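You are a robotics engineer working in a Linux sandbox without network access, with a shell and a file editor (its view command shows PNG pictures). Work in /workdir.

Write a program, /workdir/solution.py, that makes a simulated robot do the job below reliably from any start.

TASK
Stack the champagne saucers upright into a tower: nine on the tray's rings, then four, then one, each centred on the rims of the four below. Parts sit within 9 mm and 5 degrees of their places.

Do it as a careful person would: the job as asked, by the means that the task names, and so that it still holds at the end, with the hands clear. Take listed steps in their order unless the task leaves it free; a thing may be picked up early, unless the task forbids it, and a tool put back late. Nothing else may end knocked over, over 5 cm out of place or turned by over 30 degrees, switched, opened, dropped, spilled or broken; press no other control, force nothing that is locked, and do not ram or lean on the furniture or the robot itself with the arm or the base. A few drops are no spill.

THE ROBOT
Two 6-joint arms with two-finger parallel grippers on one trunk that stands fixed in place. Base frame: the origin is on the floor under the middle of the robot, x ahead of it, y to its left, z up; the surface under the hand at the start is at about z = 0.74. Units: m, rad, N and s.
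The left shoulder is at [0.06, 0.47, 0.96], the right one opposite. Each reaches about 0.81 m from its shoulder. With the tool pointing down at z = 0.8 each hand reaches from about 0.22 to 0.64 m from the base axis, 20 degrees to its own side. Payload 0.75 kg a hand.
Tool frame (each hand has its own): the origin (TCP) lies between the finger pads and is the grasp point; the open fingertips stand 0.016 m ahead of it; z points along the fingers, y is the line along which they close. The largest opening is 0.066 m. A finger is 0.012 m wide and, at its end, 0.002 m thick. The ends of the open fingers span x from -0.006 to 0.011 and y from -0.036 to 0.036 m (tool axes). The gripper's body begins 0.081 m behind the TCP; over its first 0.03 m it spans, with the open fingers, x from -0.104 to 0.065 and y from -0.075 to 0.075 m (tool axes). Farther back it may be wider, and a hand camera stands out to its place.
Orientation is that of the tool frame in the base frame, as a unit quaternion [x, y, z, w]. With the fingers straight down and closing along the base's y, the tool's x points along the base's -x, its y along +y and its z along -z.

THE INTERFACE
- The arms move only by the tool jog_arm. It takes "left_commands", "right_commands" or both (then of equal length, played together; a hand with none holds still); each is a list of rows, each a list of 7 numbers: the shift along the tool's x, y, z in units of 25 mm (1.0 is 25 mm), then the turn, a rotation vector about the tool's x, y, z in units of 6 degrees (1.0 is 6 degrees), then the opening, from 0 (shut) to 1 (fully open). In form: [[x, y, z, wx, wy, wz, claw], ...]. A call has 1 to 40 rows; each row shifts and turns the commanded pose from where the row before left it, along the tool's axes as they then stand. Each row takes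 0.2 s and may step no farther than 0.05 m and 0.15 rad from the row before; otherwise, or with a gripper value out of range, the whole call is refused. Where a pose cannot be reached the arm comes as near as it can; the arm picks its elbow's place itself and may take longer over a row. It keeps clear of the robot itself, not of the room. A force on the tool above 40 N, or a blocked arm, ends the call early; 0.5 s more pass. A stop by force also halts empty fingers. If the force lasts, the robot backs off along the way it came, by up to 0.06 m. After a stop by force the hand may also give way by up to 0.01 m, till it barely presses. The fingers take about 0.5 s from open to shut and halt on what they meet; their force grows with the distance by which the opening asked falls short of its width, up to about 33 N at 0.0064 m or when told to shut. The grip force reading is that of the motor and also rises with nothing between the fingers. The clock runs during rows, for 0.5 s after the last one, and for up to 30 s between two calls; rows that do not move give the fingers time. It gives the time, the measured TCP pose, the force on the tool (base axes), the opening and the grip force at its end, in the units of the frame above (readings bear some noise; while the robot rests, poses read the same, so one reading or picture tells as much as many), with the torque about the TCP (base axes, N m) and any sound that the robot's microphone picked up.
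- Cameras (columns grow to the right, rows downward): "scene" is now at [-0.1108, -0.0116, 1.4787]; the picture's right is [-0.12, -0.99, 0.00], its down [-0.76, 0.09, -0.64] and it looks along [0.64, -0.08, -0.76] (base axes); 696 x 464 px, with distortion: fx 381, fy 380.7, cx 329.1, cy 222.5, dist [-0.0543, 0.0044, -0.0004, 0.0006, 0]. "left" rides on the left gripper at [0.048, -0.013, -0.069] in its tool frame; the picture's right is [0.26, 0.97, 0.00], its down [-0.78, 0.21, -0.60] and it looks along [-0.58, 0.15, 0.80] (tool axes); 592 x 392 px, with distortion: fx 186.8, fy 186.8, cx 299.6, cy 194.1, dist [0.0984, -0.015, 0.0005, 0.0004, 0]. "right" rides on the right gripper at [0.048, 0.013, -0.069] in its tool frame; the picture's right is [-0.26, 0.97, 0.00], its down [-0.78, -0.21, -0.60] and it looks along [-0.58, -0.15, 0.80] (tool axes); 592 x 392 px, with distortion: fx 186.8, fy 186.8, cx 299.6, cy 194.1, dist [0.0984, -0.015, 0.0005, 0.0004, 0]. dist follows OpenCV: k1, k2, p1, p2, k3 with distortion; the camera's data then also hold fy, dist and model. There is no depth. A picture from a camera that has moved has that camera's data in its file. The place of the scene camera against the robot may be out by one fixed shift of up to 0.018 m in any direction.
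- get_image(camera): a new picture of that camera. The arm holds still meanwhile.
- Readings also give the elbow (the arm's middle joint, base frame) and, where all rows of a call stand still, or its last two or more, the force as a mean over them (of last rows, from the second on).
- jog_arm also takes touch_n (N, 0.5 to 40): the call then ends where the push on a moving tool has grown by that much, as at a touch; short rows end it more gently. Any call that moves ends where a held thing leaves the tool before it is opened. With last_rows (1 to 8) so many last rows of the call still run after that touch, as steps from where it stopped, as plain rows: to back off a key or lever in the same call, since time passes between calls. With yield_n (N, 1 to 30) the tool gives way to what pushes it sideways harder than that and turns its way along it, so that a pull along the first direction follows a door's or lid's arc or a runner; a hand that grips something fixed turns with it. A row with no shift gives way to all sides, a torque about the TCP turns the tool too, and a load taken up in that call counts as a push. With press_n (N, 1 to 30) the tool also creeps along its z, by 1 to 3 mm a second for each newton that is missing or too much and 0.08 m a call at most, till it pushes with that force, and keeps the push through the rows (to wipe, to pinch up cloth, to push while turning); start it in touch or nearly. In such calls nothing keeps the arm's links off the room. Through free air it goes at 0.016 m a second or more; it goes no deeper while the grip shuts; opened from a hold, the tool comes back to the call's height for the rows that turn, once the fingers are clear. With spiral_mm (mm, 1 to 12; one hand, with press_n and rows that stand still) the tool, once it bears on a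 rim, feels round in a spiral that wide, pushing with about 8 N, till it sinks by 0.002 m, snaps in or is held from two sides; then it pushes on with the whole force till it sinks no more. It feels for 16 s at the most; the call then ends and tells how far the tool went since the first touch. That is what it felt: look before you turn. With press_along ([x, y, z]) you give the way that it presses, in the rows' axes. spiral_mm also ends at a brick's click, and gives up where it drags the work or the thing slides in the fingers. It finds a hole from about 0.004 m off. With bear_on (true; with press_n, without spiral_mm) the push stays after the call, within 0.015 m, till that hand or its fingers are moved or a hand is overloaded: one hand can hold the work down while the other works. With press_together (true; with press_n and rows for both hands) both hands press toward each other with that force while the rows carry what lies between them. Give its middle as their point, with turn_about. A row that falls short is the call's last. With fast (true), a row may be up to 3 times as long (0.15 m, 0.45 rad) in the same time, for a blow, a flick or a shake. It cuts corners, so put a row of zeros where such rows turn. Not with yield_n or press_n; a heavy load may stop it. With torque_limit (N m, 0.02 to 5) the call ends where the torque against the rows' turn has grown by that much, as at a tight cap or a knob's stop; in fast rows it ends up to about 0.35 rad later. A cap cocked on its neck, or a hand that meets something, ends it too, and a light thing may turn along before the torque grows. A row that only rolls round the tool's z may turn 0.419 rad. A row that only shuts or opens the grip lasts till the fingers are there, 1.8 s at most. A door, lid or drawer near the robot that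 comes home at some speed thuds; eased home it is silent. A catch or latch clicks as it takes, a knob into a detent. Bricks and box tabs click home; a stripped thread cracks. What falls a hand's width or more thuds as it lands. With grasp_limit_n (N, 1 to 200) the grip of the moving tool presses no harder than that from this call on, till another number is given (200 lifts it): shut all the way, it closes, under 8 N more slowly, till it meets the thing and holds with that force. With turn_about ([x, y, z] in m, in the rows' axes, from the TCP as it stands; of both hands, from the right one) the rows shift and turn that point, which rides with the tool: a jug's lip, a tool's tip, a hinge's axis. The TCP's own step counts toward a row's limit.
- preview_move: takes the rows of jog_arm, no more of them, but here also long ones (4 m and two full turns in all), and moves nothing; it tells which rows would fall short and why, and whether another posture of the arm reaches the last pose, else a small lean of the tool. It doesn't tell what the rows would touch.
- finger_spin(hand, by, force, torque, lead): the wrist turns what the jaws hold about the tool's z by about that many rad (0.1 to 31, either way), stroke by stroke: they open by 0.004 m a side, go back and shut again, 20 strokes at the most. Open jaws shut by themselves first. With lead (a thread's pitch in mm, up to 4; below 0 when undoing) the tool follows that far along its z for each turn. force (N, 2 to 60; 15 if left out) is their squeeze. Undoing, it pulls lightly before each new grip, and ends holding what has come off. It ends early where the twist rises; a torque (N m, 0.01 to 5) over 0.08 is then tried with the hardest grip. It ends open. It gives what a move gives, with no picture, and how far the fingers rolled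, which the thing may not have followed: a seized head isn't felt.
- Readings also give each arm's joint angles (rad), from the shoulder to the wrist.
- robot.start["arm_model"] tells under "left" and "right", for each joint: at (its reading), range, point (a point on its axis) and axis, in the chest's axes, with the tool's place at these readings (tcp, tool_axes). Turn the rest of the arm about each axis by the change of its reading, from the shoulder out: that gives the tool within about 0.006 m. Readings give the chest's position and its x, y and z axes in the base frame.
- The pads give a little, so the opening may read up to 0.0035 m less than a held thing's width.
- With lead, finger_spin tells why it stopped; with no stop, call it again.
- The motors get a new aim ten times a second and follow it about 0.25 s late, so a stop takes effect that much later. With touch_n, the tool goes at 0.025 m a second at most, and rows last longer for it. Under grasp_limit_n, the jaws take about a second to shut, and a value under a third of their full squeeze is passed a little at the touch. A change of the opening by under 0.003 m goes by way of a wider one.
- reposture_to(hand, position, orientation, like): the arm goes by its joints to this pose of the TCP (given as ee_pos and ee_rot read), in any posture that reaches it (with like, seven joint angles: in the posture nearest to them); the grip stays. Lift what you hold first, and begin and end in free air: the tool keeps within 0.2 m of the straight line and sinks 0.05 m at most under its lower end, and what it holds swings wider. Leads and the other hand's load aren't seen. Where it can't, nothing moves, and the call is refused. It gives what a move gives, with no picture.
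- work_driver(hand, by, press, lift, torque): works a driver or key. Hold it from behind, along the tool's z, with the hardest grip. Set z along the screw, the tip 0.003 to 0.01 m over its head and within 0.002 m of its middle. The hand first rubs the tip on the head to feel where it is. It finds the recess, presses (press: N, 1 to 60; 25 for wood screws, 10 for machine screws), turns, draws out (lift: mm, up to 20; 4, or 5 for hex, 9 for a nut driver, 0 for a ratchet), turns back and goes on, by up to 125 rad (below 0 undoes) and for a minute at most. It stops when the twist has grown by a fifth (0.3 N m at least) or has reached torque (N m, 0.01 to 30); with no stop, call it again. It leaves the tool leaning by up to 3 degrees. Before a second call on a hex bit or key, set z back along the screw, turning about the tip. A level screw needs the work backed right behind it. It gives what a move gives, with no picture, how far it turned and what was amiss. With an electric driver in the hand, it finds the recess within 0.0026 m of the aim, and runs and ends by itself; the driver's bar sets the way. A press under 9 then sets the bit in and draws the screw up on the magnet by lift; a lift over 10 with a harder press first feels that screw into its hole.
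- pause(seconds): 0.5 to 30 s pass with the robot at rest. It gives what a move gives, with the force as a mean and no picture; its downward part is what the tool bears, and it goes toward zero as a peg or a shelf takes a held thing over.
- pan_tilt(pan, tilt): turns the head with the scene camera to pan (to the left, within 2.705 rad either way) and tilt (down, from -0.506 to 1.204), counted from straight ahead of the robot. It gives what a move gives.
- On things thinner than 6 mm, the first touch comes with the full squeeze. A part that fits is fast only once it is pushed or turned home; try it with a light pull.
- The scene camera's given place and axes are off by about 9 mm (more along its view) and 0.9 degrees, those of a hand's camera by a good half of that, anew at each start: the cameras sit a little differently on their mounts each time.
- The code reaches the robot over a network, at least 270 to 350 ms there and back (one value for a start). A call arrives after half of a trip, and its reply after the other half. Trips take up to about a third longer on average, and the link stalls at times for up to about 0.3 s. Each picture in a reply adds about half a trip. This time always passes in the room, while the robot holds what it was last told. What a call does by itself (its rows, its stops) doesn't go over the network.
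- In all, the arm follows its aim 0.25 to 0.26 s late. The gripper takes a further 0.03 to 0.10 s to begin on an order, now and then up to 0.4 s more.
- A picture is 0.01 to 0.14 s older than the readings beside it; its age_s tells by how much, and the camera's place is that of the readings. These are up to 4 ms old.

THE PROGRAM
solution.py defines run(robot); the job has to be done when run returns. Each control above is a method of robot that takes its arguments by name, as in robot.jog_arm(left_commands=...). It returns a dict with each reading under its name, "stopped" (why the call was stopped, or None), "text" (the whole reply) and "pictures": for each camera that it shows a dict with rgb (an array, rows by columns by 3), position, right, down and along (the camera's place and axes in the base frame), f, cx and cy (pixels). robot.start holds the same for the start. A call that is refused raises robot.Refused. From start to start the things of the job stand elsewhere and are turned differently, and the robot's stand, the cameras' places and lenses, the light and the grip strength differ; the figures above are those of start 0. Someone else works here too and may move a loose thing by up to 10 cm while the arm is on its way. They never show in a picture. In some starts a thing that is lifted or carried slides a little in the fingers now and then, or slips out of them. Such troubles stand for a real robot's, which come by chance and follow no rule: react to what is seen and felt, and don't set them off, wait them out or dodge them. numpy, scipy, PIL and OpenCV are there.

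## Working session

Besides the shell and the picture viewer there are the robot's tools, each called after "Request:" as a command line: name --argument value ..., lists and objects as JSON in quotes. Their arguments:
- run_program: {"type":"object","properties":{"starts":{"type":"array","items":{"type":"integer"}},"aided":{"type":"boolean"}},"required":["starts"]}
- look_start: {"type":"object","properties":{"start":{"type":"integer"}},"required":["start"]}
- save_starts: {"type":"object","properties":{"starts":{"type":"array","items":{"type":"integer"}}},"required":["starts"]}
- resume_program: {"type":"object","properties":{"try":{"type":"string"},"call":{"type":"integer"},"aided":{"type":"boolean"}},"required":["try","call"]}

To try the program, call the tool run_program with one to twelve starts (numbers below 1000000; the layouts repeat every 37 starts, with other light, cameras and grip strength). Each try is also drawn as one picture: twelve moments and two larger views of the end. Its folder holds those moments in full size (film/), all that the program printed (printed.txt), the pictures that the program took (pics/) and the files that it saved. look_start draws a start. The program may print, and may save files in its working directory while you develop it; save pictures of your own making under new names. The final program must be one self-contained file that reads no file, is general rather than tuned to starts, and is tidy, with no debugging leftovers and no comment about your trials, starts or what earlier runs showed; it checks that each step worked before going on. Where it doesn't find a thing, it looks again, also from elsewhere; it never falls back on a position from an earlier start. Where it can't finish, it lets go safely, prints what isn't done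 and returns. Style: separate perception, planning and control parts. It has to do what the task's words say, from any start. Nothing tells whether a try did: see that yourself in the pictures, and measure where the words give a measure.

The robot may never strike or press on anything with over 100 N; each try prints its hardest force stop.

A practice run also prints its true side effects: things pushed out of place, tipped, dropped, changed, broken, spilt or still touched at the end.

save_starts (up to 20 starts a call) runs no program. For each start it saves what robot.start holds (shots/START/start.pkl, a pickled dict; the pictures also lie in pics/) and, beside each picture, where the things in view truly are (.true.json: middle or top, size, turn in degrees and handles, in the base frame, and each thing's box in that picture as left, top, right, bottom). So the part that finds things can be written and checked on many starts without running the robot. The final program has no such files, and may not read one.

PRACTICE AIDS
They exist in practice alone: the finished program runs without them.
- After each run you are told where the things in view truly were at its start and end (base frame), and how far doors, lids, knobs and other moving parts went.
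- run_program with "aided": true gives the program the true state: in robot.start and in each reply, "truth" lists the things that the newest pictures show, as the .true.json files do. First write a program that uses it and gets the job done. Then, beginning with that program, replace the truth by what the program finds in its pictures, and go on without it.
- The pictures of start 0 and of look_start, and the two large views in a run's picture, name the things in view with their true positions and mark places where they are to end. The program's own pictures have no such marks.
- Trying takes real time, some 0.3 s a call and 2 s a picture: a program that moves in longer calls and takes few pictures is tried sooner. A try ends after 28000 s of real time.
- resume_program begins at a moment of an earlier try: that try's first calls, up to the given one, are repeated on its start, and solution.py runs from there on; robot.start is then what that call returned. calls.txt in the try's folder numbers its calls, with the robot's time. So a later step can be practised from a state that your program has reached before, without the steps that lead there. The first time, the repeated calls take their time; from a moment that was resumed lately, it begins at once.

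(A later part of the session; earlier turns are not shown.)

Request:
run_program --starts '[111,112,113,114,115,116,117,118,119,120,121,122]' --aided false

```text
start 111: the program ran to its end; ended at 720 s after 331 calls; force stops 0; side effects: none; picture: runs/019_start111/film.png
truly, at the start (base frame, m): tower tray middle [0.421, -0.043, 0.747], turned -91.0 degrees; champagne saucer middle [0.328, 0.165, 0.79], turned -87.0 degrees; champagne saucer middle [0.451, 0.186, 0.79], turned -80.0 degrees; champagne saucer middle [0.579, 0.185, 0.79], turned -113.0 degrees; champagne saucer middle [0.638, 0.008, 0.79], turned 102.0 degrees; champagne saucer middle [0.371, 0.307, 0.79], turned -60.0 degrees; champagne saucer middle [0.487, 0.305, 0.79], turned -98.0 degrees; champagne saucer middle [0.61, 0.309, 0.79], turned 85.0 degrees; champagne saucer middle [0.318, -0.273, 0.79], turned -87.0 degrees; champagne saucer middle [0.471, -0.268, 0.79], turned -101.0 degrees; champagne saucer middle [0.636, -0.264, 0.79], turned -98.0 degrees; champagne saucer middle [0.671, -0.119, 0.79], turned 131.0 degrees; champagne saucer middle [0.318, -0.395, 0.79], turned -86.0 degrees; champagne saucer middle [0.473, -0.386, 0.79], turned -94.0 degrees; champagne saucer middle [0.684, -0.397, 0.79], turned -92.0 degrees
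truly, at the end (base frame, m): tower tray middle [0.421, -0.043, 0.747], turned -91.0 degrees; champagne saucer middle [0.419, -0.044, 0.995], turned -120.0 degrees; champagne saucer middle [0.421, -0.043, 0.795], turned -122.0 degrees; champagne saucer middle [0.377, 0.001, 0.895], turned -135.0 degrees; champagne saucer middle [0.419, -0.13, 0.795], turned 120.0 degrees; champagne saucer middle [0.333, -0.043, 0.795], turned 170.0 degrees; champagne saucer middle [0.332, -0.128, 0.795], turned 170.0 degrees; champagne saucer middle [0.465, 0.001, 0.895], turned 44.0 degrees; champagne saucer middle [0.334, 0.043, 0.795], turned 45.0 degrees; champagne saucer middle [0.377, -0.087, 0.895], turned -42.0 degrees; champagne saucer middle [0.463, -0.087, 0.895], turned -73.0 degrees; champagne saucer middle [0.508, 0.042, 0.795], turned 144.0 degrees; champagne saucer middle [0.42, 0.043, 0.795], turned 60.0 degrees; champagne saucer middle [0.507, -0.045, 0.795], turned 13.0 degrees; champagne saucer middle [0.507, -0.13, 0.795], turned -12.0 degrees
truly, parts that move: light switch rocker turns from -7 (shut) to 7 (open) degrees: 7 at the start, 7 to 7 on the way, 7 at the end
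The tower stands; the farthest saucer is seen 2 mm off its place.

start 112: the program ran to its end; ended at 717 s after 326 calls; force stops 0; side effects: none; picture: runs/019_start112/film.png
truly, at the start (base frame, m): tower tray middle [0.426, 0.067, 0.747], turned -91.0 degrees; champagne saucer middle [0.283, 0.284, 0.79], turned -90.0 degrees; champagne saucer middle [0.397, 0.28, 0.79], turned -90.0 degrees; champagne saucer middle [0.507, 0.282, 0.79], turned -90.0 degrees; champagne saucer middle [0.638, 0.273, 0.79], turned -91.0 degrees; champagne saucer middle [0.301, 0.414, 0.79], turned 174.0 degrees; champagne saucer middle [0.451, 0.4, 0.79], turned -77.0 degrees; champagne saucer middle [0.611, 0.398, 0.79], turned 34.0 degrees; champagne saucer middle [0.275, -0.146, 0.79], turned -85.0 degrees; champagne saucer middle [0.375, -0.164, 0.79], turned -89.0 degrees; champagne saucer middle [0.505, -0.198, 0.79], turned -80.0 degrees; champagne saucer middle [0.618, -0.149, 0.79], turned 171.0 degrees; champagne saucer middle [0.302, -0.292, 0.79], turned -52.0 degrees; champagne saucer middle [0.448, -0.308, 0.79], turned -97.0 degrees; champagne saucer middle [0.621, -0.293, 0.79], turned -162.0 degrees; light switch rocker middle [0.684, -0.25, 1.193], turned to 7.0 degrees (shut -7.0, open 7.0)
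truly, at the end (base frame, m): tower tray middle [0.426, 0.067, 0.747], turned -91.0 degrees; champagne saucer middle [0.511, 0.064, 0.795], turned 147.0 degrees; champagne saucer middle [0.427, 0.151, 0.795], turned -174.0 degrees; champagne saucer middle [0.383, 0.111, 0.895], turned -146.0 degrees; champagne saucer middle [0.339, -0.016, 0.795], turned -119.0 degrees; champagne saucer middle [0.513, 0.151, 0.795], turned 39.0 degrees; champagne saucer middle [0.423, -0.02, 0.795], turned -169.0 degrees; champagne saucer middle [0.425, 0.067, 0.995], turned 9.0 degrees; champagne saucer middle [0.47, 0.109, 0.895], turned -53.0 degrees; champagne saucer middle [0.51, -0.022, 0.795], turned -48.0 degrees; champagne saucer middle [0.425, 0.068, 0.795], turned -42.0 degrees; champagne saucer middle [0.382, 0.023, 0.895], turned -177.0 degrees; champagne saucer middle [0.339, 0.152, 0.795], turned 122.0 degrees; champagne saucer middle [0.338, 0.066, 0.795], turned -26.0 degrees; champagne saucer middle [0.469, 0.023, 0.895], turned -139.0 degrees; light switch rocker middle [0.684, -0.25, 1.193], turned to 7.0 degrees (shut -7.0, open 7.0)
truly, parts that move: light switch rocker turns from -7 (shut) to 7 (open) degrees: 7 at the start, 7 to 7 on the way, 7 at the end
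The tower stands; the farthest saucer is seen 3 mm off its place.

start 113: the program ran to its end; ended at 710 s after 323 calls; force stops 0; side effects: none; picture: runs/019_start113/film.png
truly, at the start (base frame, m): tower tray middle [0.408, 0.012, 0.747], turned -92.0 degrees; champagne saucer middle [0.292, 0.229, 0.79], turned -86.0 degrees; champagne saucer middle [0.4, 0.231, 0.79], turned -80.0 degrees; champagne saucer middle [0.515, 0.229, 0.79], turned -91.0 degrees; champagne saucer middle [0.64, 0.177, 0.79], turned 101.0 degrees; champagne saucer middle [0.293, 0.362, 0.79], turned -100.0 degrees; champagne saucer middle [0.44, 0.352, 0.79], turned -77.0 degrees; champagne saucer middle [0.58, 0.362, 0.79], turned -17.0 degrees; champagne saucer middle [0.271, -0.209, 0.79], turned -88.0 degrees; champagne saucer middle [0.386, -0.219, 0.79], turned -95.0 degrees; champagne saucer middle [0.532, -0.221, 0.79], turned -101.0 degrees; champagne saucer middle [0.623, -0.06, 0.79], turned -86.0 degrees; champagne saucer middle [0.274, -0.324, 0.79], turned -112.0 degrees; champagne saucer middle [0.468, -0.352, 0.79], turned 119.0 degrees; champagne saucer middle [0.606, -0.344, 0.79], turned -138.0 degrees
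truly, at the end (base frame, m): tower tray middle [0.408, 0.012, 0.747], turned -92.0 degrees; champagne saucer middle [0.406, 0.013, 0.795], turned 171.0 degrees; champagne saucer middle [0.319, -0.073, 0.795], turned -142.0 degrees; champagne saucer middle [0.451, 0.054, 0.895], turned -129.0 degrees; champagne saucer middle [0.402, -0.073, 0.795], turned 84.0 degrees; champagne saucer middle [0.496, 0.096, 0.795], turned 138.0 degrees; champagne saucer middle [0.494, 0.01, 0.795], turned -149.0 degrees; champagne saucer middle [0.407, 0.013, 0.995], turned -66.0 degrees; champagne saucer middle [0.323, 0.101, 0.795], turned 25.0 degrees; champagne saucer middle [0.32, 0.013, 0.795], turned -43.0 degrees; champagne saucer middle [0.363, -0.031, 0.895], turned -61.0 degrees; champagne saucer middle [0.411, 0.098, 0.795], turned -95.0 degrees; champagne saucer middle [0.49, -0.078, 0.795], turned 6.0 degrees; champagne saucer middle [0.366, 0.057, 0.895], turned -169.0 degrees; champagne saucer middle [0.45, -0.033, 0.895], turned -122.0 degrees
truly, parts that move: light switch rocker turns from -7 (shut) to 7 (open) degrees: 7 at the start, 7 to 7 on the way, 7 at the end
The tower stands; the farthest saucer is seen 3 mm off its place.

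start 114: the program ran to its end; ended at 706 s after 327 calls; force stops 0; side effects: none; picture: runs/019_start114/film.png
truly, at the start (base frame, m): tower tray middle [0.447, -0.046, 0.747], turned -86.0 degrees; champagne saucer middle [0.272, 0.169, 0.79], turned -88.0 degrees; champagne saucer middle [0.401, 0.175, 0.79], turned -87.0 degrees; champagne saucer middle [0.533, 0.175, 0.79], turned -82.0 degrees; champagne saucer middle [0.656, 0.211, 0.79], turned -102.0 degrees; champagne saucer middle [0.322, 0.304, 0.79], turned -84.0 degrees; champagne saucer middle [0.445, 0.304, 0.79], turned -91.0 degrees; champagne saucer middle [0.552, 0.285, 0.79], turned -90.0 degrees; champagne saucer middle [0.278, -0.271, 0.79], turned -79.0 degrees; champagne saucer middle [0.394, -0.291, 0.79], turned -84.0 degrees; champagne saucer middle [0.521, -0.283, 0.79], turned -97.0 degrees; champagne saucer middle [0.626, -0.262, 0.79], turned -93.0 degrees; champagne saucer middle [0.308, -0.414, 0.79], turned -173.0 degrees; champagne saucer middle [0.429, -0.411, 0.79], turned -127.0 degrees; champagne saucer middle [0.622, -0.414, 0.79], turned -42.0 degrees; light switch rocker middle [0.684, -0.35, 1.193], turned to 7.0 degrees (shut -7.0, open 7.0)
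truly, at the end (base frame, m): tower tray middle [0.447, -0.046, 0.747], turned -86.0 degrees; champagne saucer middle [0.538, -0.127, 0.795], turned -144.0 degrees; champagne saucer middle [0.526, 0.047, 0.795], turned -117.0 degrees; champagne saucer middle [0.399, -0.007, 0.895], turned -109.0 degrees; champagne saucer middle [0.366, -0.138, 0.795], turned -127.0 degrees; champagne saucer middle [0.362, -0.051, 0.795], turned 153.0 degrees; champagne saucer middle [0.445, -0.045, 0.795], turned -153.0 degrees; champagne saucer middle [0.485, 0.001, 0.895], turned -138.0 degrees; champagne saucer middle [0.354, 0.033, 0.795], turned 38.0 degrees; champagne saucer middle [0.452, -0.133, 0.795], turned -40.0 degrees; champagne saucer middle [0.445, -0.045, 0.995], turned -53.0 degrees; champagne saucer middle [0.493, -0.086, 0.895], turned -79.0 degrees; champagne saucer middle [0.532, -0.039, 0.795], turned -48.0 degrees; champagne saucer middle [0.44, 0.04, 0.795], turned -4.0 degrees; champagne saucer middle [0.406, -0.092, 0.895], turned -20.0 degrees; light switch rocker middle [0.684, -0.35, 1.193], turned to 7.0 degrees (shut -7.0, open 7.0)
truly, parts that move: light switch rocker turns from -7 (shut) to 7 (open) degrees: 7 at the start, 7 to 7 on the way, 7 at the end
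The tower stands; the farthest saucer is seen 3 mm off its place.

start 115: the program ran to its end; ended at 702 s after 325 calls; force stops 0; side effects: none; picture: runs/019_start115/film.png
truly, at the start (base frame, m): tower tray middle [0.47, -0.04, 0.747], turned -90.0 degrees; champagne saucer middle [0.338, 0.191, 0.79], turned -70.0 degrees; champagne saucer middle [0.447, 0.186, 0.79], turned -90.0 degrees; champagne saucer middle [0.569, 0.174, 0.79], turned -72.0 degrees; champagne saucer middle [0.69, 0.092, 0.79], turned 21.0 degrees; champagne saucer middle [0.347, 0.312, 0.79], turned 99.0 degrees; champagne saucer middle [0.477, 0.316, 0.79], turned -85.0 degrees; champagne saucer middle [0.613, 0.302, 0.79], turned -45.0 degrees; champagne saucer middle [0.334, -0.286, 0.79], turned 149.0 degrees; champagne saucer middle [0.46, -0.262, 0.79], turned -74.0 degrees; champagne saucer middle [0.682, -0.133, 0.79], turned 8.0 degrees; champagne saucer middle [0.597, -0.256, 0.79], turned 45.0 degrees; champagne saucer middle [0.367, -0.408, 0.79], turned -158.0 degrees; champagne saucer middle [0.535, -0.388, 0.79], turned -77.0 degrees; champagne saucer middle [0.677, -0.387, 0.79], turned -52.0 degrees
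truly, at the end (base frame, m): tower tray middle [0.47, -0.04, 0.747], turned -90.0 degrees; champagne saucer middle [0.382, -0.039, 0.795], turned -122.0 degrees; champagne saucer middle [0.557, 0.047, 0.795], turned -132.0 degrees; champagne saucer middle [0.382, 0.047, 0.795], turned -78.0 degrees; champagne saucer middle [0.38, -0.125, 0.795], turned 15.0 degrees; champagne saucer middle [0.469, 0.048, 0.795], turned -23.0 degrees; champagne saucer middle [0.47, -0.04, 0.795], turned -159.0 degrees; champagne saucer middle [0.427, 0.004, 0.895], turned -73.0 degrees; champagne saucer middle [0.555, -0.128, 0.795], turned -117.0 degrees; champagne saucer middle [0.513, -0.085, 0.895], turned -35.0 degrees; champagne saucer middle [0.556, -0.043, 0.795], turned -25.0 degrees; champagne saucer middle [0.47, -0.043, 0.995], turned 87.0 degrees; champagne saucer middle [0.469, -0.128, 0.795], turned -72.0 degrees; champagne saucer middle [0.427, -0.084, 0.895], turned -22.0 degrees; champagne saucer middle [0.514, 0.001, 0.895], turned -39.0 degrees
truly, parts that move: light switch rocker turns from -7 (shut) to 7 (open) degrees: 7 at the start, 7 to 7 on the way, 7 at the end
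The tower stands; the farthest saucer is seen 3 mm off its place.

start 116: the program ran to its end; ended at 726 s after 338 calls; force stops 0; side effects: none; picture: runs/019_start116/film.png
truly, at the start (base frame, m): tower tray middle [0.434, -0.031, 0.747], turned -91.0 degrees; champagne saucer middle [0.325, 0.188, 0.79], turned -103.0 degrees; champagne saucer middle [0.441, 0.19, 0.79], turned -90.0 degrees; champagne saucer middle [0.609, 0.35, 0.79], turned 115.0 degrees; champagne saucer middle [0.683, -0.114, 0.79], turned -58.0 degrees; champagne saucer middle [0.374, 0.302, 0.79], turned -83.0 degrees; champagne saucer middle [0.55, 0.216, 0.79], turned -91.0 degrees; champagne saucer middle [0.68, 0.129, 0.79], turned 84.0 degrees; champagne saucer middle [0.334, -0.248, 0.79], turned -79.0 degrees; champagne saucer middle [0.448, -0.247, 0.79], turned -98.0 degrees; champagne saucer middle [0.561, -0.279, 0.79], turned -177.0 degrees; champagne saucer middle [0.677, -0.285, 0.79], turned 72.0 degrees; champagne saucer middle [0.365, -0.363, 0.79], turned 8.0 degrees; champagne saucer middle [0.472, -0.378, 0.79], turned -90.0 degrees; champagne saucer middle [0.602, -0.417, 0.79], turned -84.0 degrees; light switch rocker middle [0.734, -0.35, 1.193], turned to 7.0 degrees (shut -7.0, open 7.0)
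truly, at the end (base frame, m): tower tray middle [0.434, -0.031, 0.747], turned -91.0 degrees; champagne saucer middle [0.344, -0.115, 0.795], turned -168.0 degrees; champagne saucer middle [0.392, 0.013, 0.895], turned -137.0 degrees; champagne saucer middle [0.39, -0.073, 0.895], turned 53.0 degrees; champagne saucer middle [0.523, 0.053, 0.795], turned -50.0 degrees; champagne saucer middle [0.347, -0.03, 0.795], turned 152.0 degrees; champagne saucer middle [0.477, 0.01, 0.895], turned -139.0 degrees; champagne saucer middle [0.432, -0.118, 0.795], turned 55.0 degrees; champagne saucer middle [0.347, 0.056, 0.795], turned 48.0 degrees; champagne saucer middle [0.519, -0.121, 0.795], turned -52.0 degrees; champagne saucer middle [0.434, -0.033, 0.995], turned -134.0 degrees; champagne saucer middle [0.435, 0.055, 0.795], turned 97.0 degrees; champagne saucer middle [0.433, -0.031, 0.795], turned 150.0 degrees; champagne saucer middle [0.521, -0.035, 0.795], turned -17.0 degrees; champagne saucer middle [0.477, -0.076, 0.895], turned -28.0 degrees
truly, parts that move: light switch rocker turns from -7 (shut) to 7 (open) degrees: 7 at the start, 7 to 7 on the way, 7 at the end
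The tower stands; the farthest saucer is seen 3 mm off its place.

start 117: the program ran to its end; ended at 721 s after 327 calls; force stops 0; side effects: none; picture: runs/019_start117/film.png
truly, at the start (base frame, m): tower tray middle [0.404, 0.044, 0.747], turned -91.0 degrees; champagne saucer middle [0.285, 0.282, 0.79], turned 104.0 degrees; champagne saucer middle [0.399, 0.274, 0.79], turned -104.0 degrees; champagne saucer middle [0.536, 0.282, 0.79], turned 107.0 degrees; champagne saucer middle [0.657, 0.291, 0.79], turned 168.0 degrees; champagne saucer middle [0.298, 0.401, 0.79], turned -69.0 degrees; champagne saucer middle [0.414, 0.391, 0.79], turned -94.0 degrees; champagne saucer middle [0.556, 0.419, 0.79], turned -93.0 degrees; champagne saucer middle [0.281, -0.194, 0.79], turned -2.0 degrees; champagne saucer middle [0.634, 0.059, 0.79], turned 18.0 degrees; champagne saucer middle [0.411, -0.175, 0.79], turned 168.0 degrees; champagne saucer middle [0.631, -0.098, 0.79], turned -25.0 degrees; champagne saucer middle [0.316, -0.292, 0.79], turned -2.0 degrees; champagne saucer middle [0.459, -0.32, 0.79], turned 59.0 degrees; champagne saucer middle [0.591, -0.246, 0.79], turned 80.0 degrees; light switch rocker middle [0.684, -0.25, 1.193], turned to 7.0 degrees (shut -7.0, open 7.0)
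truly, at the end (base frame, m): tower tray middle [0.404, 0.044, 0.747], turned -91.0 degrees; champagne saucer middle [0.402, -0.042, 0.795], turned -30.0 degrees; champagne saucer middle [0.403, 0.044, 0.795], turned 150.0 degrees; champagne saucer middle [0.446, 0.086, 0.895], turned 58.0 degrees; champagne saucer middle [0.489, 0.044, 0.795], turned -176.0 degrees; champagne saucer middle [0.491, 0.13, 0.795], turned 173.0 degrees; champagne saucer middle [0.315, -0.041, 0.795], turned 111.0 degrees; champagne saucer middle [0.404, 0.042, 0.995], turned -166.0 degrees; champagne saucer middle [0.32, 0.132, 0.795], turned 112.0 degrees; champagne saucer middle [0.489, -0.043, 0.795], turned 12.0 degrees; champagne saucer middle [0.447, -0.001, 0.895], turned -165.0 degrees; champagne saucer middle [0.406, 0.128, 0.795], turned 10.0 degrees; champagne saucer middle [0.318, 0.046, 0.795], turned 120.0 degrees; champagne saucer middle [0.359, 0.001, 0.895], turned 133.0 degrees; champagne saucer middle [0.363, 0.088, 0.895], turned 125.0 degrees; light switch rocker middle [0.684, -0.25, 1.193], turned to 7.0 degrees (shut -7.0, open 7.0)
truly, parts that move: light switch rocker turns from -7 (shut) to 7 (open) degrees: 7 at the start, 7 to 7 on the way, 7 at the end
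The tower stands; the farthest saucer is seen 2 mm off its place.

start 118: the program ran to its end; ended at 754 s after 336 calls; force stops 0; side effects: none; picture: runs/019_start118/film.png
truly, at the start (base frame, m): tower tray middle [0.4, 0.024, 0.747], turned -87.0 degrees; champagne saucer middle [0.283, 0.242, 0.79], turned -83.0 degrees; champagne saucer middle [0.427, 0.24, 0.79], turned -88.0 degrees; champagne saucer middle [0.63, 0.174, 0.79], turned 92.0 degrees; champagne saucer middle [0.638, 0.008, 0.79], turned -47.0 degrees; champagne saucer middle [0.313, 0.355, 0.79], turned 100.0 degrees; champagne saucer middle [0.417, 0.36, 0.79], turned -91.0 degrees; champagne saucer middle [0.594, 0.349, 0.79], turned -10.0 degrees; champagne saucer middle [0.282, -0.19, 0.79], turned -94.0 degrees; champagne saucer middle [0.405, -0.237, 0.79], turned 4.0 degrees; champagne saucer middle [0.528, -0.203, 0.79], turned -85.0 degrees; champagne saucer middle [0.636, -0.178, 0.79], turned 94.0 degrees; champagne saucer middle [0.288, -0.34, 0.79], turned 96.0 degrees; champagne saucer middle [0.454, -0.348, 0.79], turned -105.0 degrees; champagne saucer middle [0.621, -0.334, 0.79], turned 69.0 degrees; light switch rocker middle [0.684, -0.3, 1.193], turned to 7.0 degrees (shut -7.0, open 7.0)
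truly, at the end (base frame, m): tower tray middle [0.4, 0.024, 0.747], turned -87.0 degrees; champagne saucer middle [0.48, 0.115, 0.795], turned -170.0 degrees; champagne saucer middle [0.403, -0.063, 0.795], turned -149.0 degrees; champagne saucer middle [0.397, 0.022, 0.995], turned 82.0 degrees; champagne saucer middle [0.487, -0.056, 0.795], turned -28.0 degrees; champagne saucer middle [0.318, -0.067, 0.795], turned -52.0 degrees; champagne saucer middle [0.486, 0.028, 0.795], turned -158.0 degrees; champagne saucer middle [0.439, 0.068, 0.895], turned -30.0 degrees; champagne saucer middle [0.311, 0.02, 0.795], turned 1.0 degrees; champagne saucer middle [0.445, -0.017, 0.895], turned 59.0 degrees; champagne saucer middle [0.354, 0.065, 0.895], turned -47.0 degrees; champagne saucer middle [0.394, 0.109, 0.795], turned 118.0 degrees; champagne saucer middle [0.4, 0.022, 0.795], turned -137.0 degrees; champagne saucer middle [0.309, 0.106, 0.795], turned -1.0 degrees; champagne saucer middle [0.358, -0.022, 0.895], turned 85.0 degrees; light switch rocker middle [0.684, -0.3, 1.193], turned to 7.0 degrees (shut -7.0, open 7.0)
truly, parts that move: light switch rocker turns from -7 (shut) to 7 (open) degrees: 7 at the start, 7 to 7 on the way, 7 at the end
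The tower stands; the farthest saucer is seen 3 mm off its place.

start 119: the program ran to its end; ended at 713 s after 333 calls; force stops 0; side effects: none; picture: runs/019_start119/film.png
truly, at the start (base frame, m): tower tray middle [0.396, -0.047, 0.747], turned -90.0 degrees; champagne saucer middle [0.273, 0.171, 0.79], turned -83.0 degrees; champagne saucer middle [0.395, 0.194, 0.79], turned -83.0 degrees; champagne saucer middle [0.529, 0.207, 0.79], turned -97.0 degrees; champagne saucer middle [0.624, -0.033, 0.79], turned 26.0 degrees; champagne saucer middle [0.28, 0.332, 0.79], turned 81.0 degrees; champagne saucer middle [0.505, 0.335, 0.79], turned 55.0 degrees; champagne saucer middle [0.645, 0.267, 0.79], turned -66.0 degrees; champagne saucer middle [0.295, -0.266, 0.79], turned -102.0 degrees; champagne saucer middle [0.398, -0.261, 0.79], turned -90.0 degrees; champagne saucer middle [0.504, -0.254, 0.79], turned -86.0 degrees; champagne saucer middle [0.628, -0.236, 0.79], turned -41.0 degrees; champagne saucer middle [0.322, -0.394, 0.79], turned -83.0 degrees; champagne saucer middle [0.445, -0.373, 0.79], turned -18.0 degrees; champagne saucer middle [0.595, -0.394, 0.79], turned -147.0 degrees; light switch rocker middle [0.684, -0.35, 1.193], turned to 7.0 degrees (shut -7.0, open 7.0)
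truly, at the end (base frame, m): tower tray middle [0.397, -0.047, 0.747], turned -90.0 degrees; champagne saucer middle [0.396, -0.047, 0.995], turned -128.0 degrees; champagne saucer middle [0.395, -0.046, 0.795], turned -132.0 degrees; champagne saucer middle [0.441, -0.002, 0.895], turned -133.0 degrees; champagne saucer middle [0.481, 0.039, 0.795], turned 8.0 degrees; champagne saucer middle [0.311, -0.133, 0.795], turned -82.0 degrees; champagne saucer middle [0.354, -0.003, 0.895], turned -19.0 degrees; champagne saucer middle [0.31, -0.047, 0.795], turned -100.0 degrees; champagne saucer middle [0.394, -0.134, 0.795], turned -27.0 degrees; champagne saucer middle [0.396, 0.038, 0.795], turned -20.0 degrees; champagne saucer middle [0.482, -0.047, 0.795], turned -47.0 degrees; champagne saucer middle [0.352, -0.091, 0.895], turned -23.0 degrees; champagne saucer middle [0.481, -0.134, 0.795], turned 34.0 degrees; champagne saucer middle [0.307, 0.04, 0.795], turned 69.0 degrees; champagne saucer middle [0.44, -0.091, 0.895], turned -114.0 degrees; light switch rocker middle [0.684, -0.35, 1.193], turned to 7.0 degrees (shut -7.0, open 7.0)
truly, parts that move: light switch rocker turns from -7 (shut) to 7 (open) degrees: 7 at the start, 7 to 7 on the way, 7 at the end
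The tower stands; the farthest saucer is seen 2 mm off its place.

start 120: the program ran to its end; ended at 714 s after 343 calls; force stops 0; side effects: none; picture: runs/019_start120/film.png
truly, at the start (base frame, m): tower tray middle [0.452, -0.034, 0.747], turned -91.0 degrees; champagne saucer middle [0.33, 0.182, 0.79], turned -88.0 degrees; champagne saucer middle [0.454, 0.184, 0.79], turned -87.0 degrees; champagne saucer middle [0.557, 0.178, 0.79], turned -98.0 degrees; champagne saucer middle [0.669, 0.138, 0.79], turned -165.0 degrees; champagne saucer middle [0.342, 0.312, 0.79], turned -84.0 degrees; champagne saucer middle [0.458, 0.291, 0.79], turned 77.0 degrees; champagne saucer middle [0.631, 0.3, 0.79], turned -70.0 degrees; champagne saucer middle [0.413, -0.265, 0.79], turned -94.0 degrees; champagne saucer middle [0.669, -0.211, 0.79], turned -98.0 degrees; champagne saucer middle [0.546, -0.248, 0.79], turned 81.0 degrees; champagne saucer middle [0.699, -0.059, 0.79], turned 101.0 degrees; champagne saucer middle [0.375, -0.395, 0.79], turned -97.0 degrees; champagne saucer middle [0.553, -0.361, 0.79], turned 98.0 degrees; champagne saucer middle [0.672, -0.371, 0.79], turned -169.0 degrees
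truly, at the end (base frame, m): tower tray middle [0.452, -0.034, 0.747], turned -91.0 degrees; champagne saucer middle [0.364, -0.032, 0.795], turned -136.0 degrees; champagne saucer middle [0.453, 0.054, 0.795], turned 162.0 degrees; champagne saucer middle [0.408, 0.01, 0.895], turned -124.0 degrees; champagne saucer middle [0.362, -0.118, 0.795], turned 166.0 degrees; champagne saucer middle [0.54, 0.049, 0.795], turned 168.0 degrees; champagne saucer middle [0.451, -0.034, 0.795], turned -47.0 degrees; champagne saucer middle [0.496, 0.007, 0.895], turned -112.0 degrees; champagne saucer middle [0.538, -0.122, 0.795], turned -51.0 degrees; champagne saucer middle [0.495, -0.079, 0.895], turned -81.0 degrees; champagne saucer middle [0.453, -0.036, 0.995], turned 123.0 degrees; champagne saucer middle [0.37, 0.053, 0.795], turned -170.0 degrees; champagne saucer middle [0.449, -0.121, 0.795], turned 28.0 degrees; champagne saucer middle [0.537, -0.037, 0.795], turned -144.0 degrees; champagne saucer middle [0.408, -0.077, 0.895], turned -151.0 degrees
truly, parts that move: light switch rocker turns from -7 (shut) to 7 (open) degrees: 7 at the start, 7 to 7 on the way, 7 at the end
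The tower stands; the farthest saucer is seen 2 mm off its place.

start 121: the program ran to its end; ended at 738 s after 338 calls; force stops 0; side effects: none; picture: runs/019_start121/film.png
truly, at the start (base frame, m): tower tray middle [0.532, 0.024, 0.747], turned -92.0 degrees; champagne saucer middle [0.298, 0.064, 0.79], turned -98.0 degrees; champagne saucer middle [0.287, 0.193, 0.79], turned -99.0 degrees; champagne saucer middle [0.441, 0.256, 0.79], turned -95.0 degrees; champagne saucer middle [0.609, 0.234, 0.79], turned -95.0 degrees; champagne saucer middle [0.294, 0.33, 0.79], turned 41.0 degrees; champagne saucer middle [0.425, 0.377, 0.79], turned -1.0 degrees; champagne saucer middle [0.605, 0.351, 0.79], turned -88.0 degrees; champagne saucer middle [0.27, -0.223, 0.79], turned -85.0 degrees; champagne saucer middle [0.305, -0.113, 0.79], turned 13.0 degrees; champagne saucer middle [0.417, -0.207, 0.79], turned -7.0 degrees; champagne saucer middle [0.577, -0.21, 0.79], turned -72.0 degrees; champagne saucer middle [0.321, -0.341, 0.79], turned -110.0 degrees; champagne saucer middle [0.448, -0.342, 0.79], turned 4.0 degrees; champagne saucer middle [0.575, -0.336, 0.79], turned 112.0 degrees; light switch rocker middle [0.684, -0.3, 1.193], turned to 7.0 degrees (shut -7.0, open 7.0)
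truly, at the end (base frame, m): tower tray middle [0.532, 0.024, 0.747], turned -92.0 degrees; champagne saucer middle [0.489, 0.068, 0.895], turned -111.0 degrees; champagne saucer middle [0.53, 0.024, 0.795], turned -179.0 degrees; champagne saucer middle [0.534, 0.109, 0.795], turned -129.0 degrees; champagne saucer middle [0.619, 0.108, 0.795], turned -94.0 degrees; champagne saucer middle [0.619, 0.024, 0.795], turned -111.0 degrees; champagne saucer middle [0.533, 0.024, 0.995], turned 172.0 degrees; champagne saucer middle [0.447, 0.112, 0.795], turned -84.0 degrees; champagne saucer middle [0.615, -0.066, 0.795], turned 42.0 degrees; champagne saucer middle [0.576, 0.065, 0.895], turned 23.0 degrees; champagne saucer middle [0.442, -0.06, 0.795], turned 29.0 degrees; champagne saucer middle [0.487, -0.016, 0.895], turned -63.0 degrees; champagne saucer middle [0.528, -0.064, 0.795], turned 9.0 degrees; champagne saucer middle [0.574, -0.022, 0.895], turned 168.0 degrees; champagne saucer middle [0.444, 0.024, 0.795], turned 108.0 degrees; light switch rocker middle [0.684, -0.3, 1.193], turned to 7.0 degrees (shut -7.0, open 7.0)
truly, parts that move: light switch rocker turns from -7 (shut) to 7 (open) degrees: 7 at the start, 7 to 7 on the way, 7 at the end
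The tower stands; the farthest saucer is seen 2 mm off its place.

start 122: the program ran to its end; ended at 749 s after 329 calls; force stops 0; side effects: none; picture: runs/019_start122/film.png
truly, at the start (base frame, m): tower tray middle [0.343, 0.019, 0.747], turned -94.0 degrees; champagne saucer middle [0.234, 0.253, 0.79], turned -90.0 degrees; champagne saucer middle [0.391, 0.271, 0.79], turned -87.0 degrees; champagne saucer middle [0.589, 0.043, 0.79], turned -60.0 degrees; champagne saucer middle [0.546, 0.231, 0.79], turned -89.0 degrees; champagne saucer middle [0.239, 0.37, 0.79], turned 29.0 degrees; champagne saucer middle [0.37, 0.377, 0.79], turned -94.0 degrees; champagne saucer middle [0.496, 0.352, 0.79], turned -96.0 degrees; champagne saucer middle [0.248, -0.219, 0.79], turned -96.0 degrees; champagne saucer middle [0.353, -0.204, 0.79], turned -90.0 degrees; champagne saucer middle [0.458, -0.214, 0.79], turned -97.0 degrees; champagne saucer middle [0.578, -0.088, 0.79], turned 126.0 degrees; champagne saucer middle [0.263, -0.351, 0.79], turned -87.0 degrees; champagne saucer middle [0.391, -0.334, 0.79], turned 38.0 degrees; champagne saucer middle [0.56, -0.31, 0.79], turned -180.0 degrees
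truly, at the end (base frame, m): tower tray middle [0.343, 0.019, 0.747], turned -94.0 degrees; champagne saucer middle [0.434, 0.101, 0.795], turned -157.0 degrees; champagne saucer middle [0.43, 0.015, 0.795], turned -152.0 degrees; champagne saucer middle [0.251, -0.063, 0.795], turned 3.0 degrees; champagne saucer middle [0.384, -0.028, 0.895], turned -127.0 degrees; champagne saucer middle [0.338, -0.067, 0.795], turned -125.0 degrees; champagne saucer middle [0.425, -0.073, 0.795], turned 124.0 degrees; champagne saucer middle [0.345, 0.019, 0.995], turned -168.0 degrees; champagne saucer middle [0.263, 0.111, 0.795], turned 54.0 degrees; champagne saucer middle [0.39, 0.059, 0.895], turned -40.0 degrees; champagne saucer middle [0.296, -0.022, 0.895], turned -39.0 degrees; champagne saucer middle [0.304, 0.065, 0.895], turned 148.0 degrees; champagne saucer middle [0.35, 0.106, 0.795], turned 51.0 degrees; champagne saucer middle [0.256, 0.025, 0.795], turned 165.0 degrees; champagne saucer middle [0.343, 0.017, 0.795], turned -152.0 degrees
truly, parts that move: light switch rocker turns from -7 (shut) to 7 (open) degrees: 7 at the start, 7 to 7 on the way, 7 at the end
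The tower stands; the farthest saucer is seen 2 mm off its place.
```

```bash
cd /workdir && cat > dev/measure.py <<'E'
import sys,numpy as np
from itertools import product
for line in sys.stdin:
    if not line.strip(): continue
    name,tray,rest=line.split('|'); x,y,yaw=map(float,tray.split()); G=np.array(rest.split(),float).reshape(-1,3)
    c,s=np.cos(np.radians(yaw)),np.sin(np.radians(yaw))
    P=np.array([(x+85.4*(c*i-s*j),y+85.4*(s*i+c*j),795+100*t) for t in range(3) for i,j in product(np.arange(3-t)-(2-t)/2,repeat=2)])
    D=np.linalg.norm(G[:,None]-P,axis=-1); at=G[D.argmin(0)]
    over=[np.linalg.norm(g[:2]-at[(abs(P[:,2]-p[2]+100)<1)&(np.linalg.norm(P[:,:2]-p[:2],axis=1)<65),:2].mean(0)) for g,p in zip(at[9:],P[9:])]
    print(name,'slots filled',len(set(D.argmin(1))),'worst off place %.1f mm'%D.min(0).max(),'worst off the four below %.1f mm'%max(over))
E
python dev/measure.py <<'E'
111|421 -43 -91|419 -44 995 421 -43 795 377 1 895 419 -130 795 333 -43 795 332 -128 795 465 1 895 334 43 795 377 -87 895 463 -87 895 508 42 795 420 43 795 507 -45 795 507 -130 795
112|426 67 -91|511 64 795 427 151 795 383 111 895 339 -16 795 513 151 795 423 -20 795 425 67 995 470 109 895 510 -22 795 425 68 795 382 23 895 339 152 795 338 66 795 469 23 895
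113|408 12 -92|406 13 795 319 -73 795 451 54 895 402 -73 795 496 96 795 494 10 795 407 13 995 323 101 795 320 13 795 363 -31 895 411 98 795 490 -78 795 366 57 895 450 -33 895
114|447 -46 -86|538 -127 795 526 47 795 399 -7 895 366 -138 795 362 -51 795 445 -45 795 485 1 895 354 33 795 452 -133 795 445 -45 995 493 -86 895 532 -39 795 440 40 795 406 -92 895
115|470 -40 -90|382 -39 795 557 47 795 382 47 795 380 -125 795 469 48 795 470 -40 795 427 4 895 555 -128 795 513 -85 895 556 -43 795 470 -43 995 469 -128 795 427 -84 895 514 1 895
116|434 -31 -91|344 -115 795 392 13 895 390 -73 895 523 53 795 347 -30 795 477 10 895 432 -118 795 347 56 795 519 -121 795 434 -33 995 435 55 795 433 -31 795 521 -35 795 477 -76 895
117|404 44 -91|402 -42 795 403 44 795 446 86 895 489 44 795 491 130 795 315 -41 795 404 42 995 320 132 795 489 -43 795 447 -1 895 406 128 795 318 46 795 359 1 895 363 88 895
118|400 24 -87|480 115 795 403 -63 795 397 22 995 487 -56 795 318 -67 795 486 28 795 439 68 895 311 20 795 445 -17 895 354 65 895 394 109 795 400 22 795 309 106 795 358 -22 895
119|397 -47 -90|396 -47 995 395 -46 795 441 -2 895 481 39 795 311 -133 795 354 -3 895 310 -47 795 394 -134 795 396 38 795 482 -47 795 352 -91 895 481 -134 795 307 40 795 440 -91 895
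120|452 -34 -91|364 -32 795 453 54 795 408 10 895 362 -118 795 540 49 795 451 -34 795 496 7 895 538 -122 795 495 -79 895 453 -36 995 370 53 795 449 -121 795 537 -37 795 408 -77 895
121|532 24 -92|489 68 895 530 24 795 534 109 795 619 108 795 619 24 795 533 24 995 447 112 795 615 -66 795 576 65 895 442 -60 795 487 -16 895 528 -64 795 574 -22 895 444 24 795
122|343 19 -94|434 101 795 430 15 795 251 -63 795 384 -28 895 338 -67 795 425 -73 795 345 19 995 263 111 795 390 59 895 296 -22 895 304 65 895 350 106 795 256 25 795 343 17 795
E
```

```text
111 slots filled 14 worst off place 3.2 mm worst off the four below 2.0 mm
112 slots filled 14 worst off place 3.6 mm worst off the four below 1.9 mm
113 slots filled 14 worst off place 3.3 mm worst off the four below 2.2 mm
114 slots filled 14 worst off place 2.5 mm worst off the four below 1.8 mm
115 slots filled 14 worst off place 4.6 mm worst off the four below 2.2 mm
116 slots filled 14 worst off place 3.3 mm worst off the four below 1.6 mm
117 slots filled 14 worst off place 2.4 mm worst off the four below 2.2 mm
118 slots filled 14 worst off place 3.7 mm worst off the four below 2.5 mm
119 slots filled 14 worst off place 4.9 mm worst off the four below 3.2 mm
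120 slots filled 14 worst off place 3.1 mm worst off the four below 1.8 mm
121 slots filled 14 worst off place 4.0 mm worst off the four below 3.2 mm
122 slots filled 14 worst off place 2.9 mm worst off the four below 1.6 mm
```

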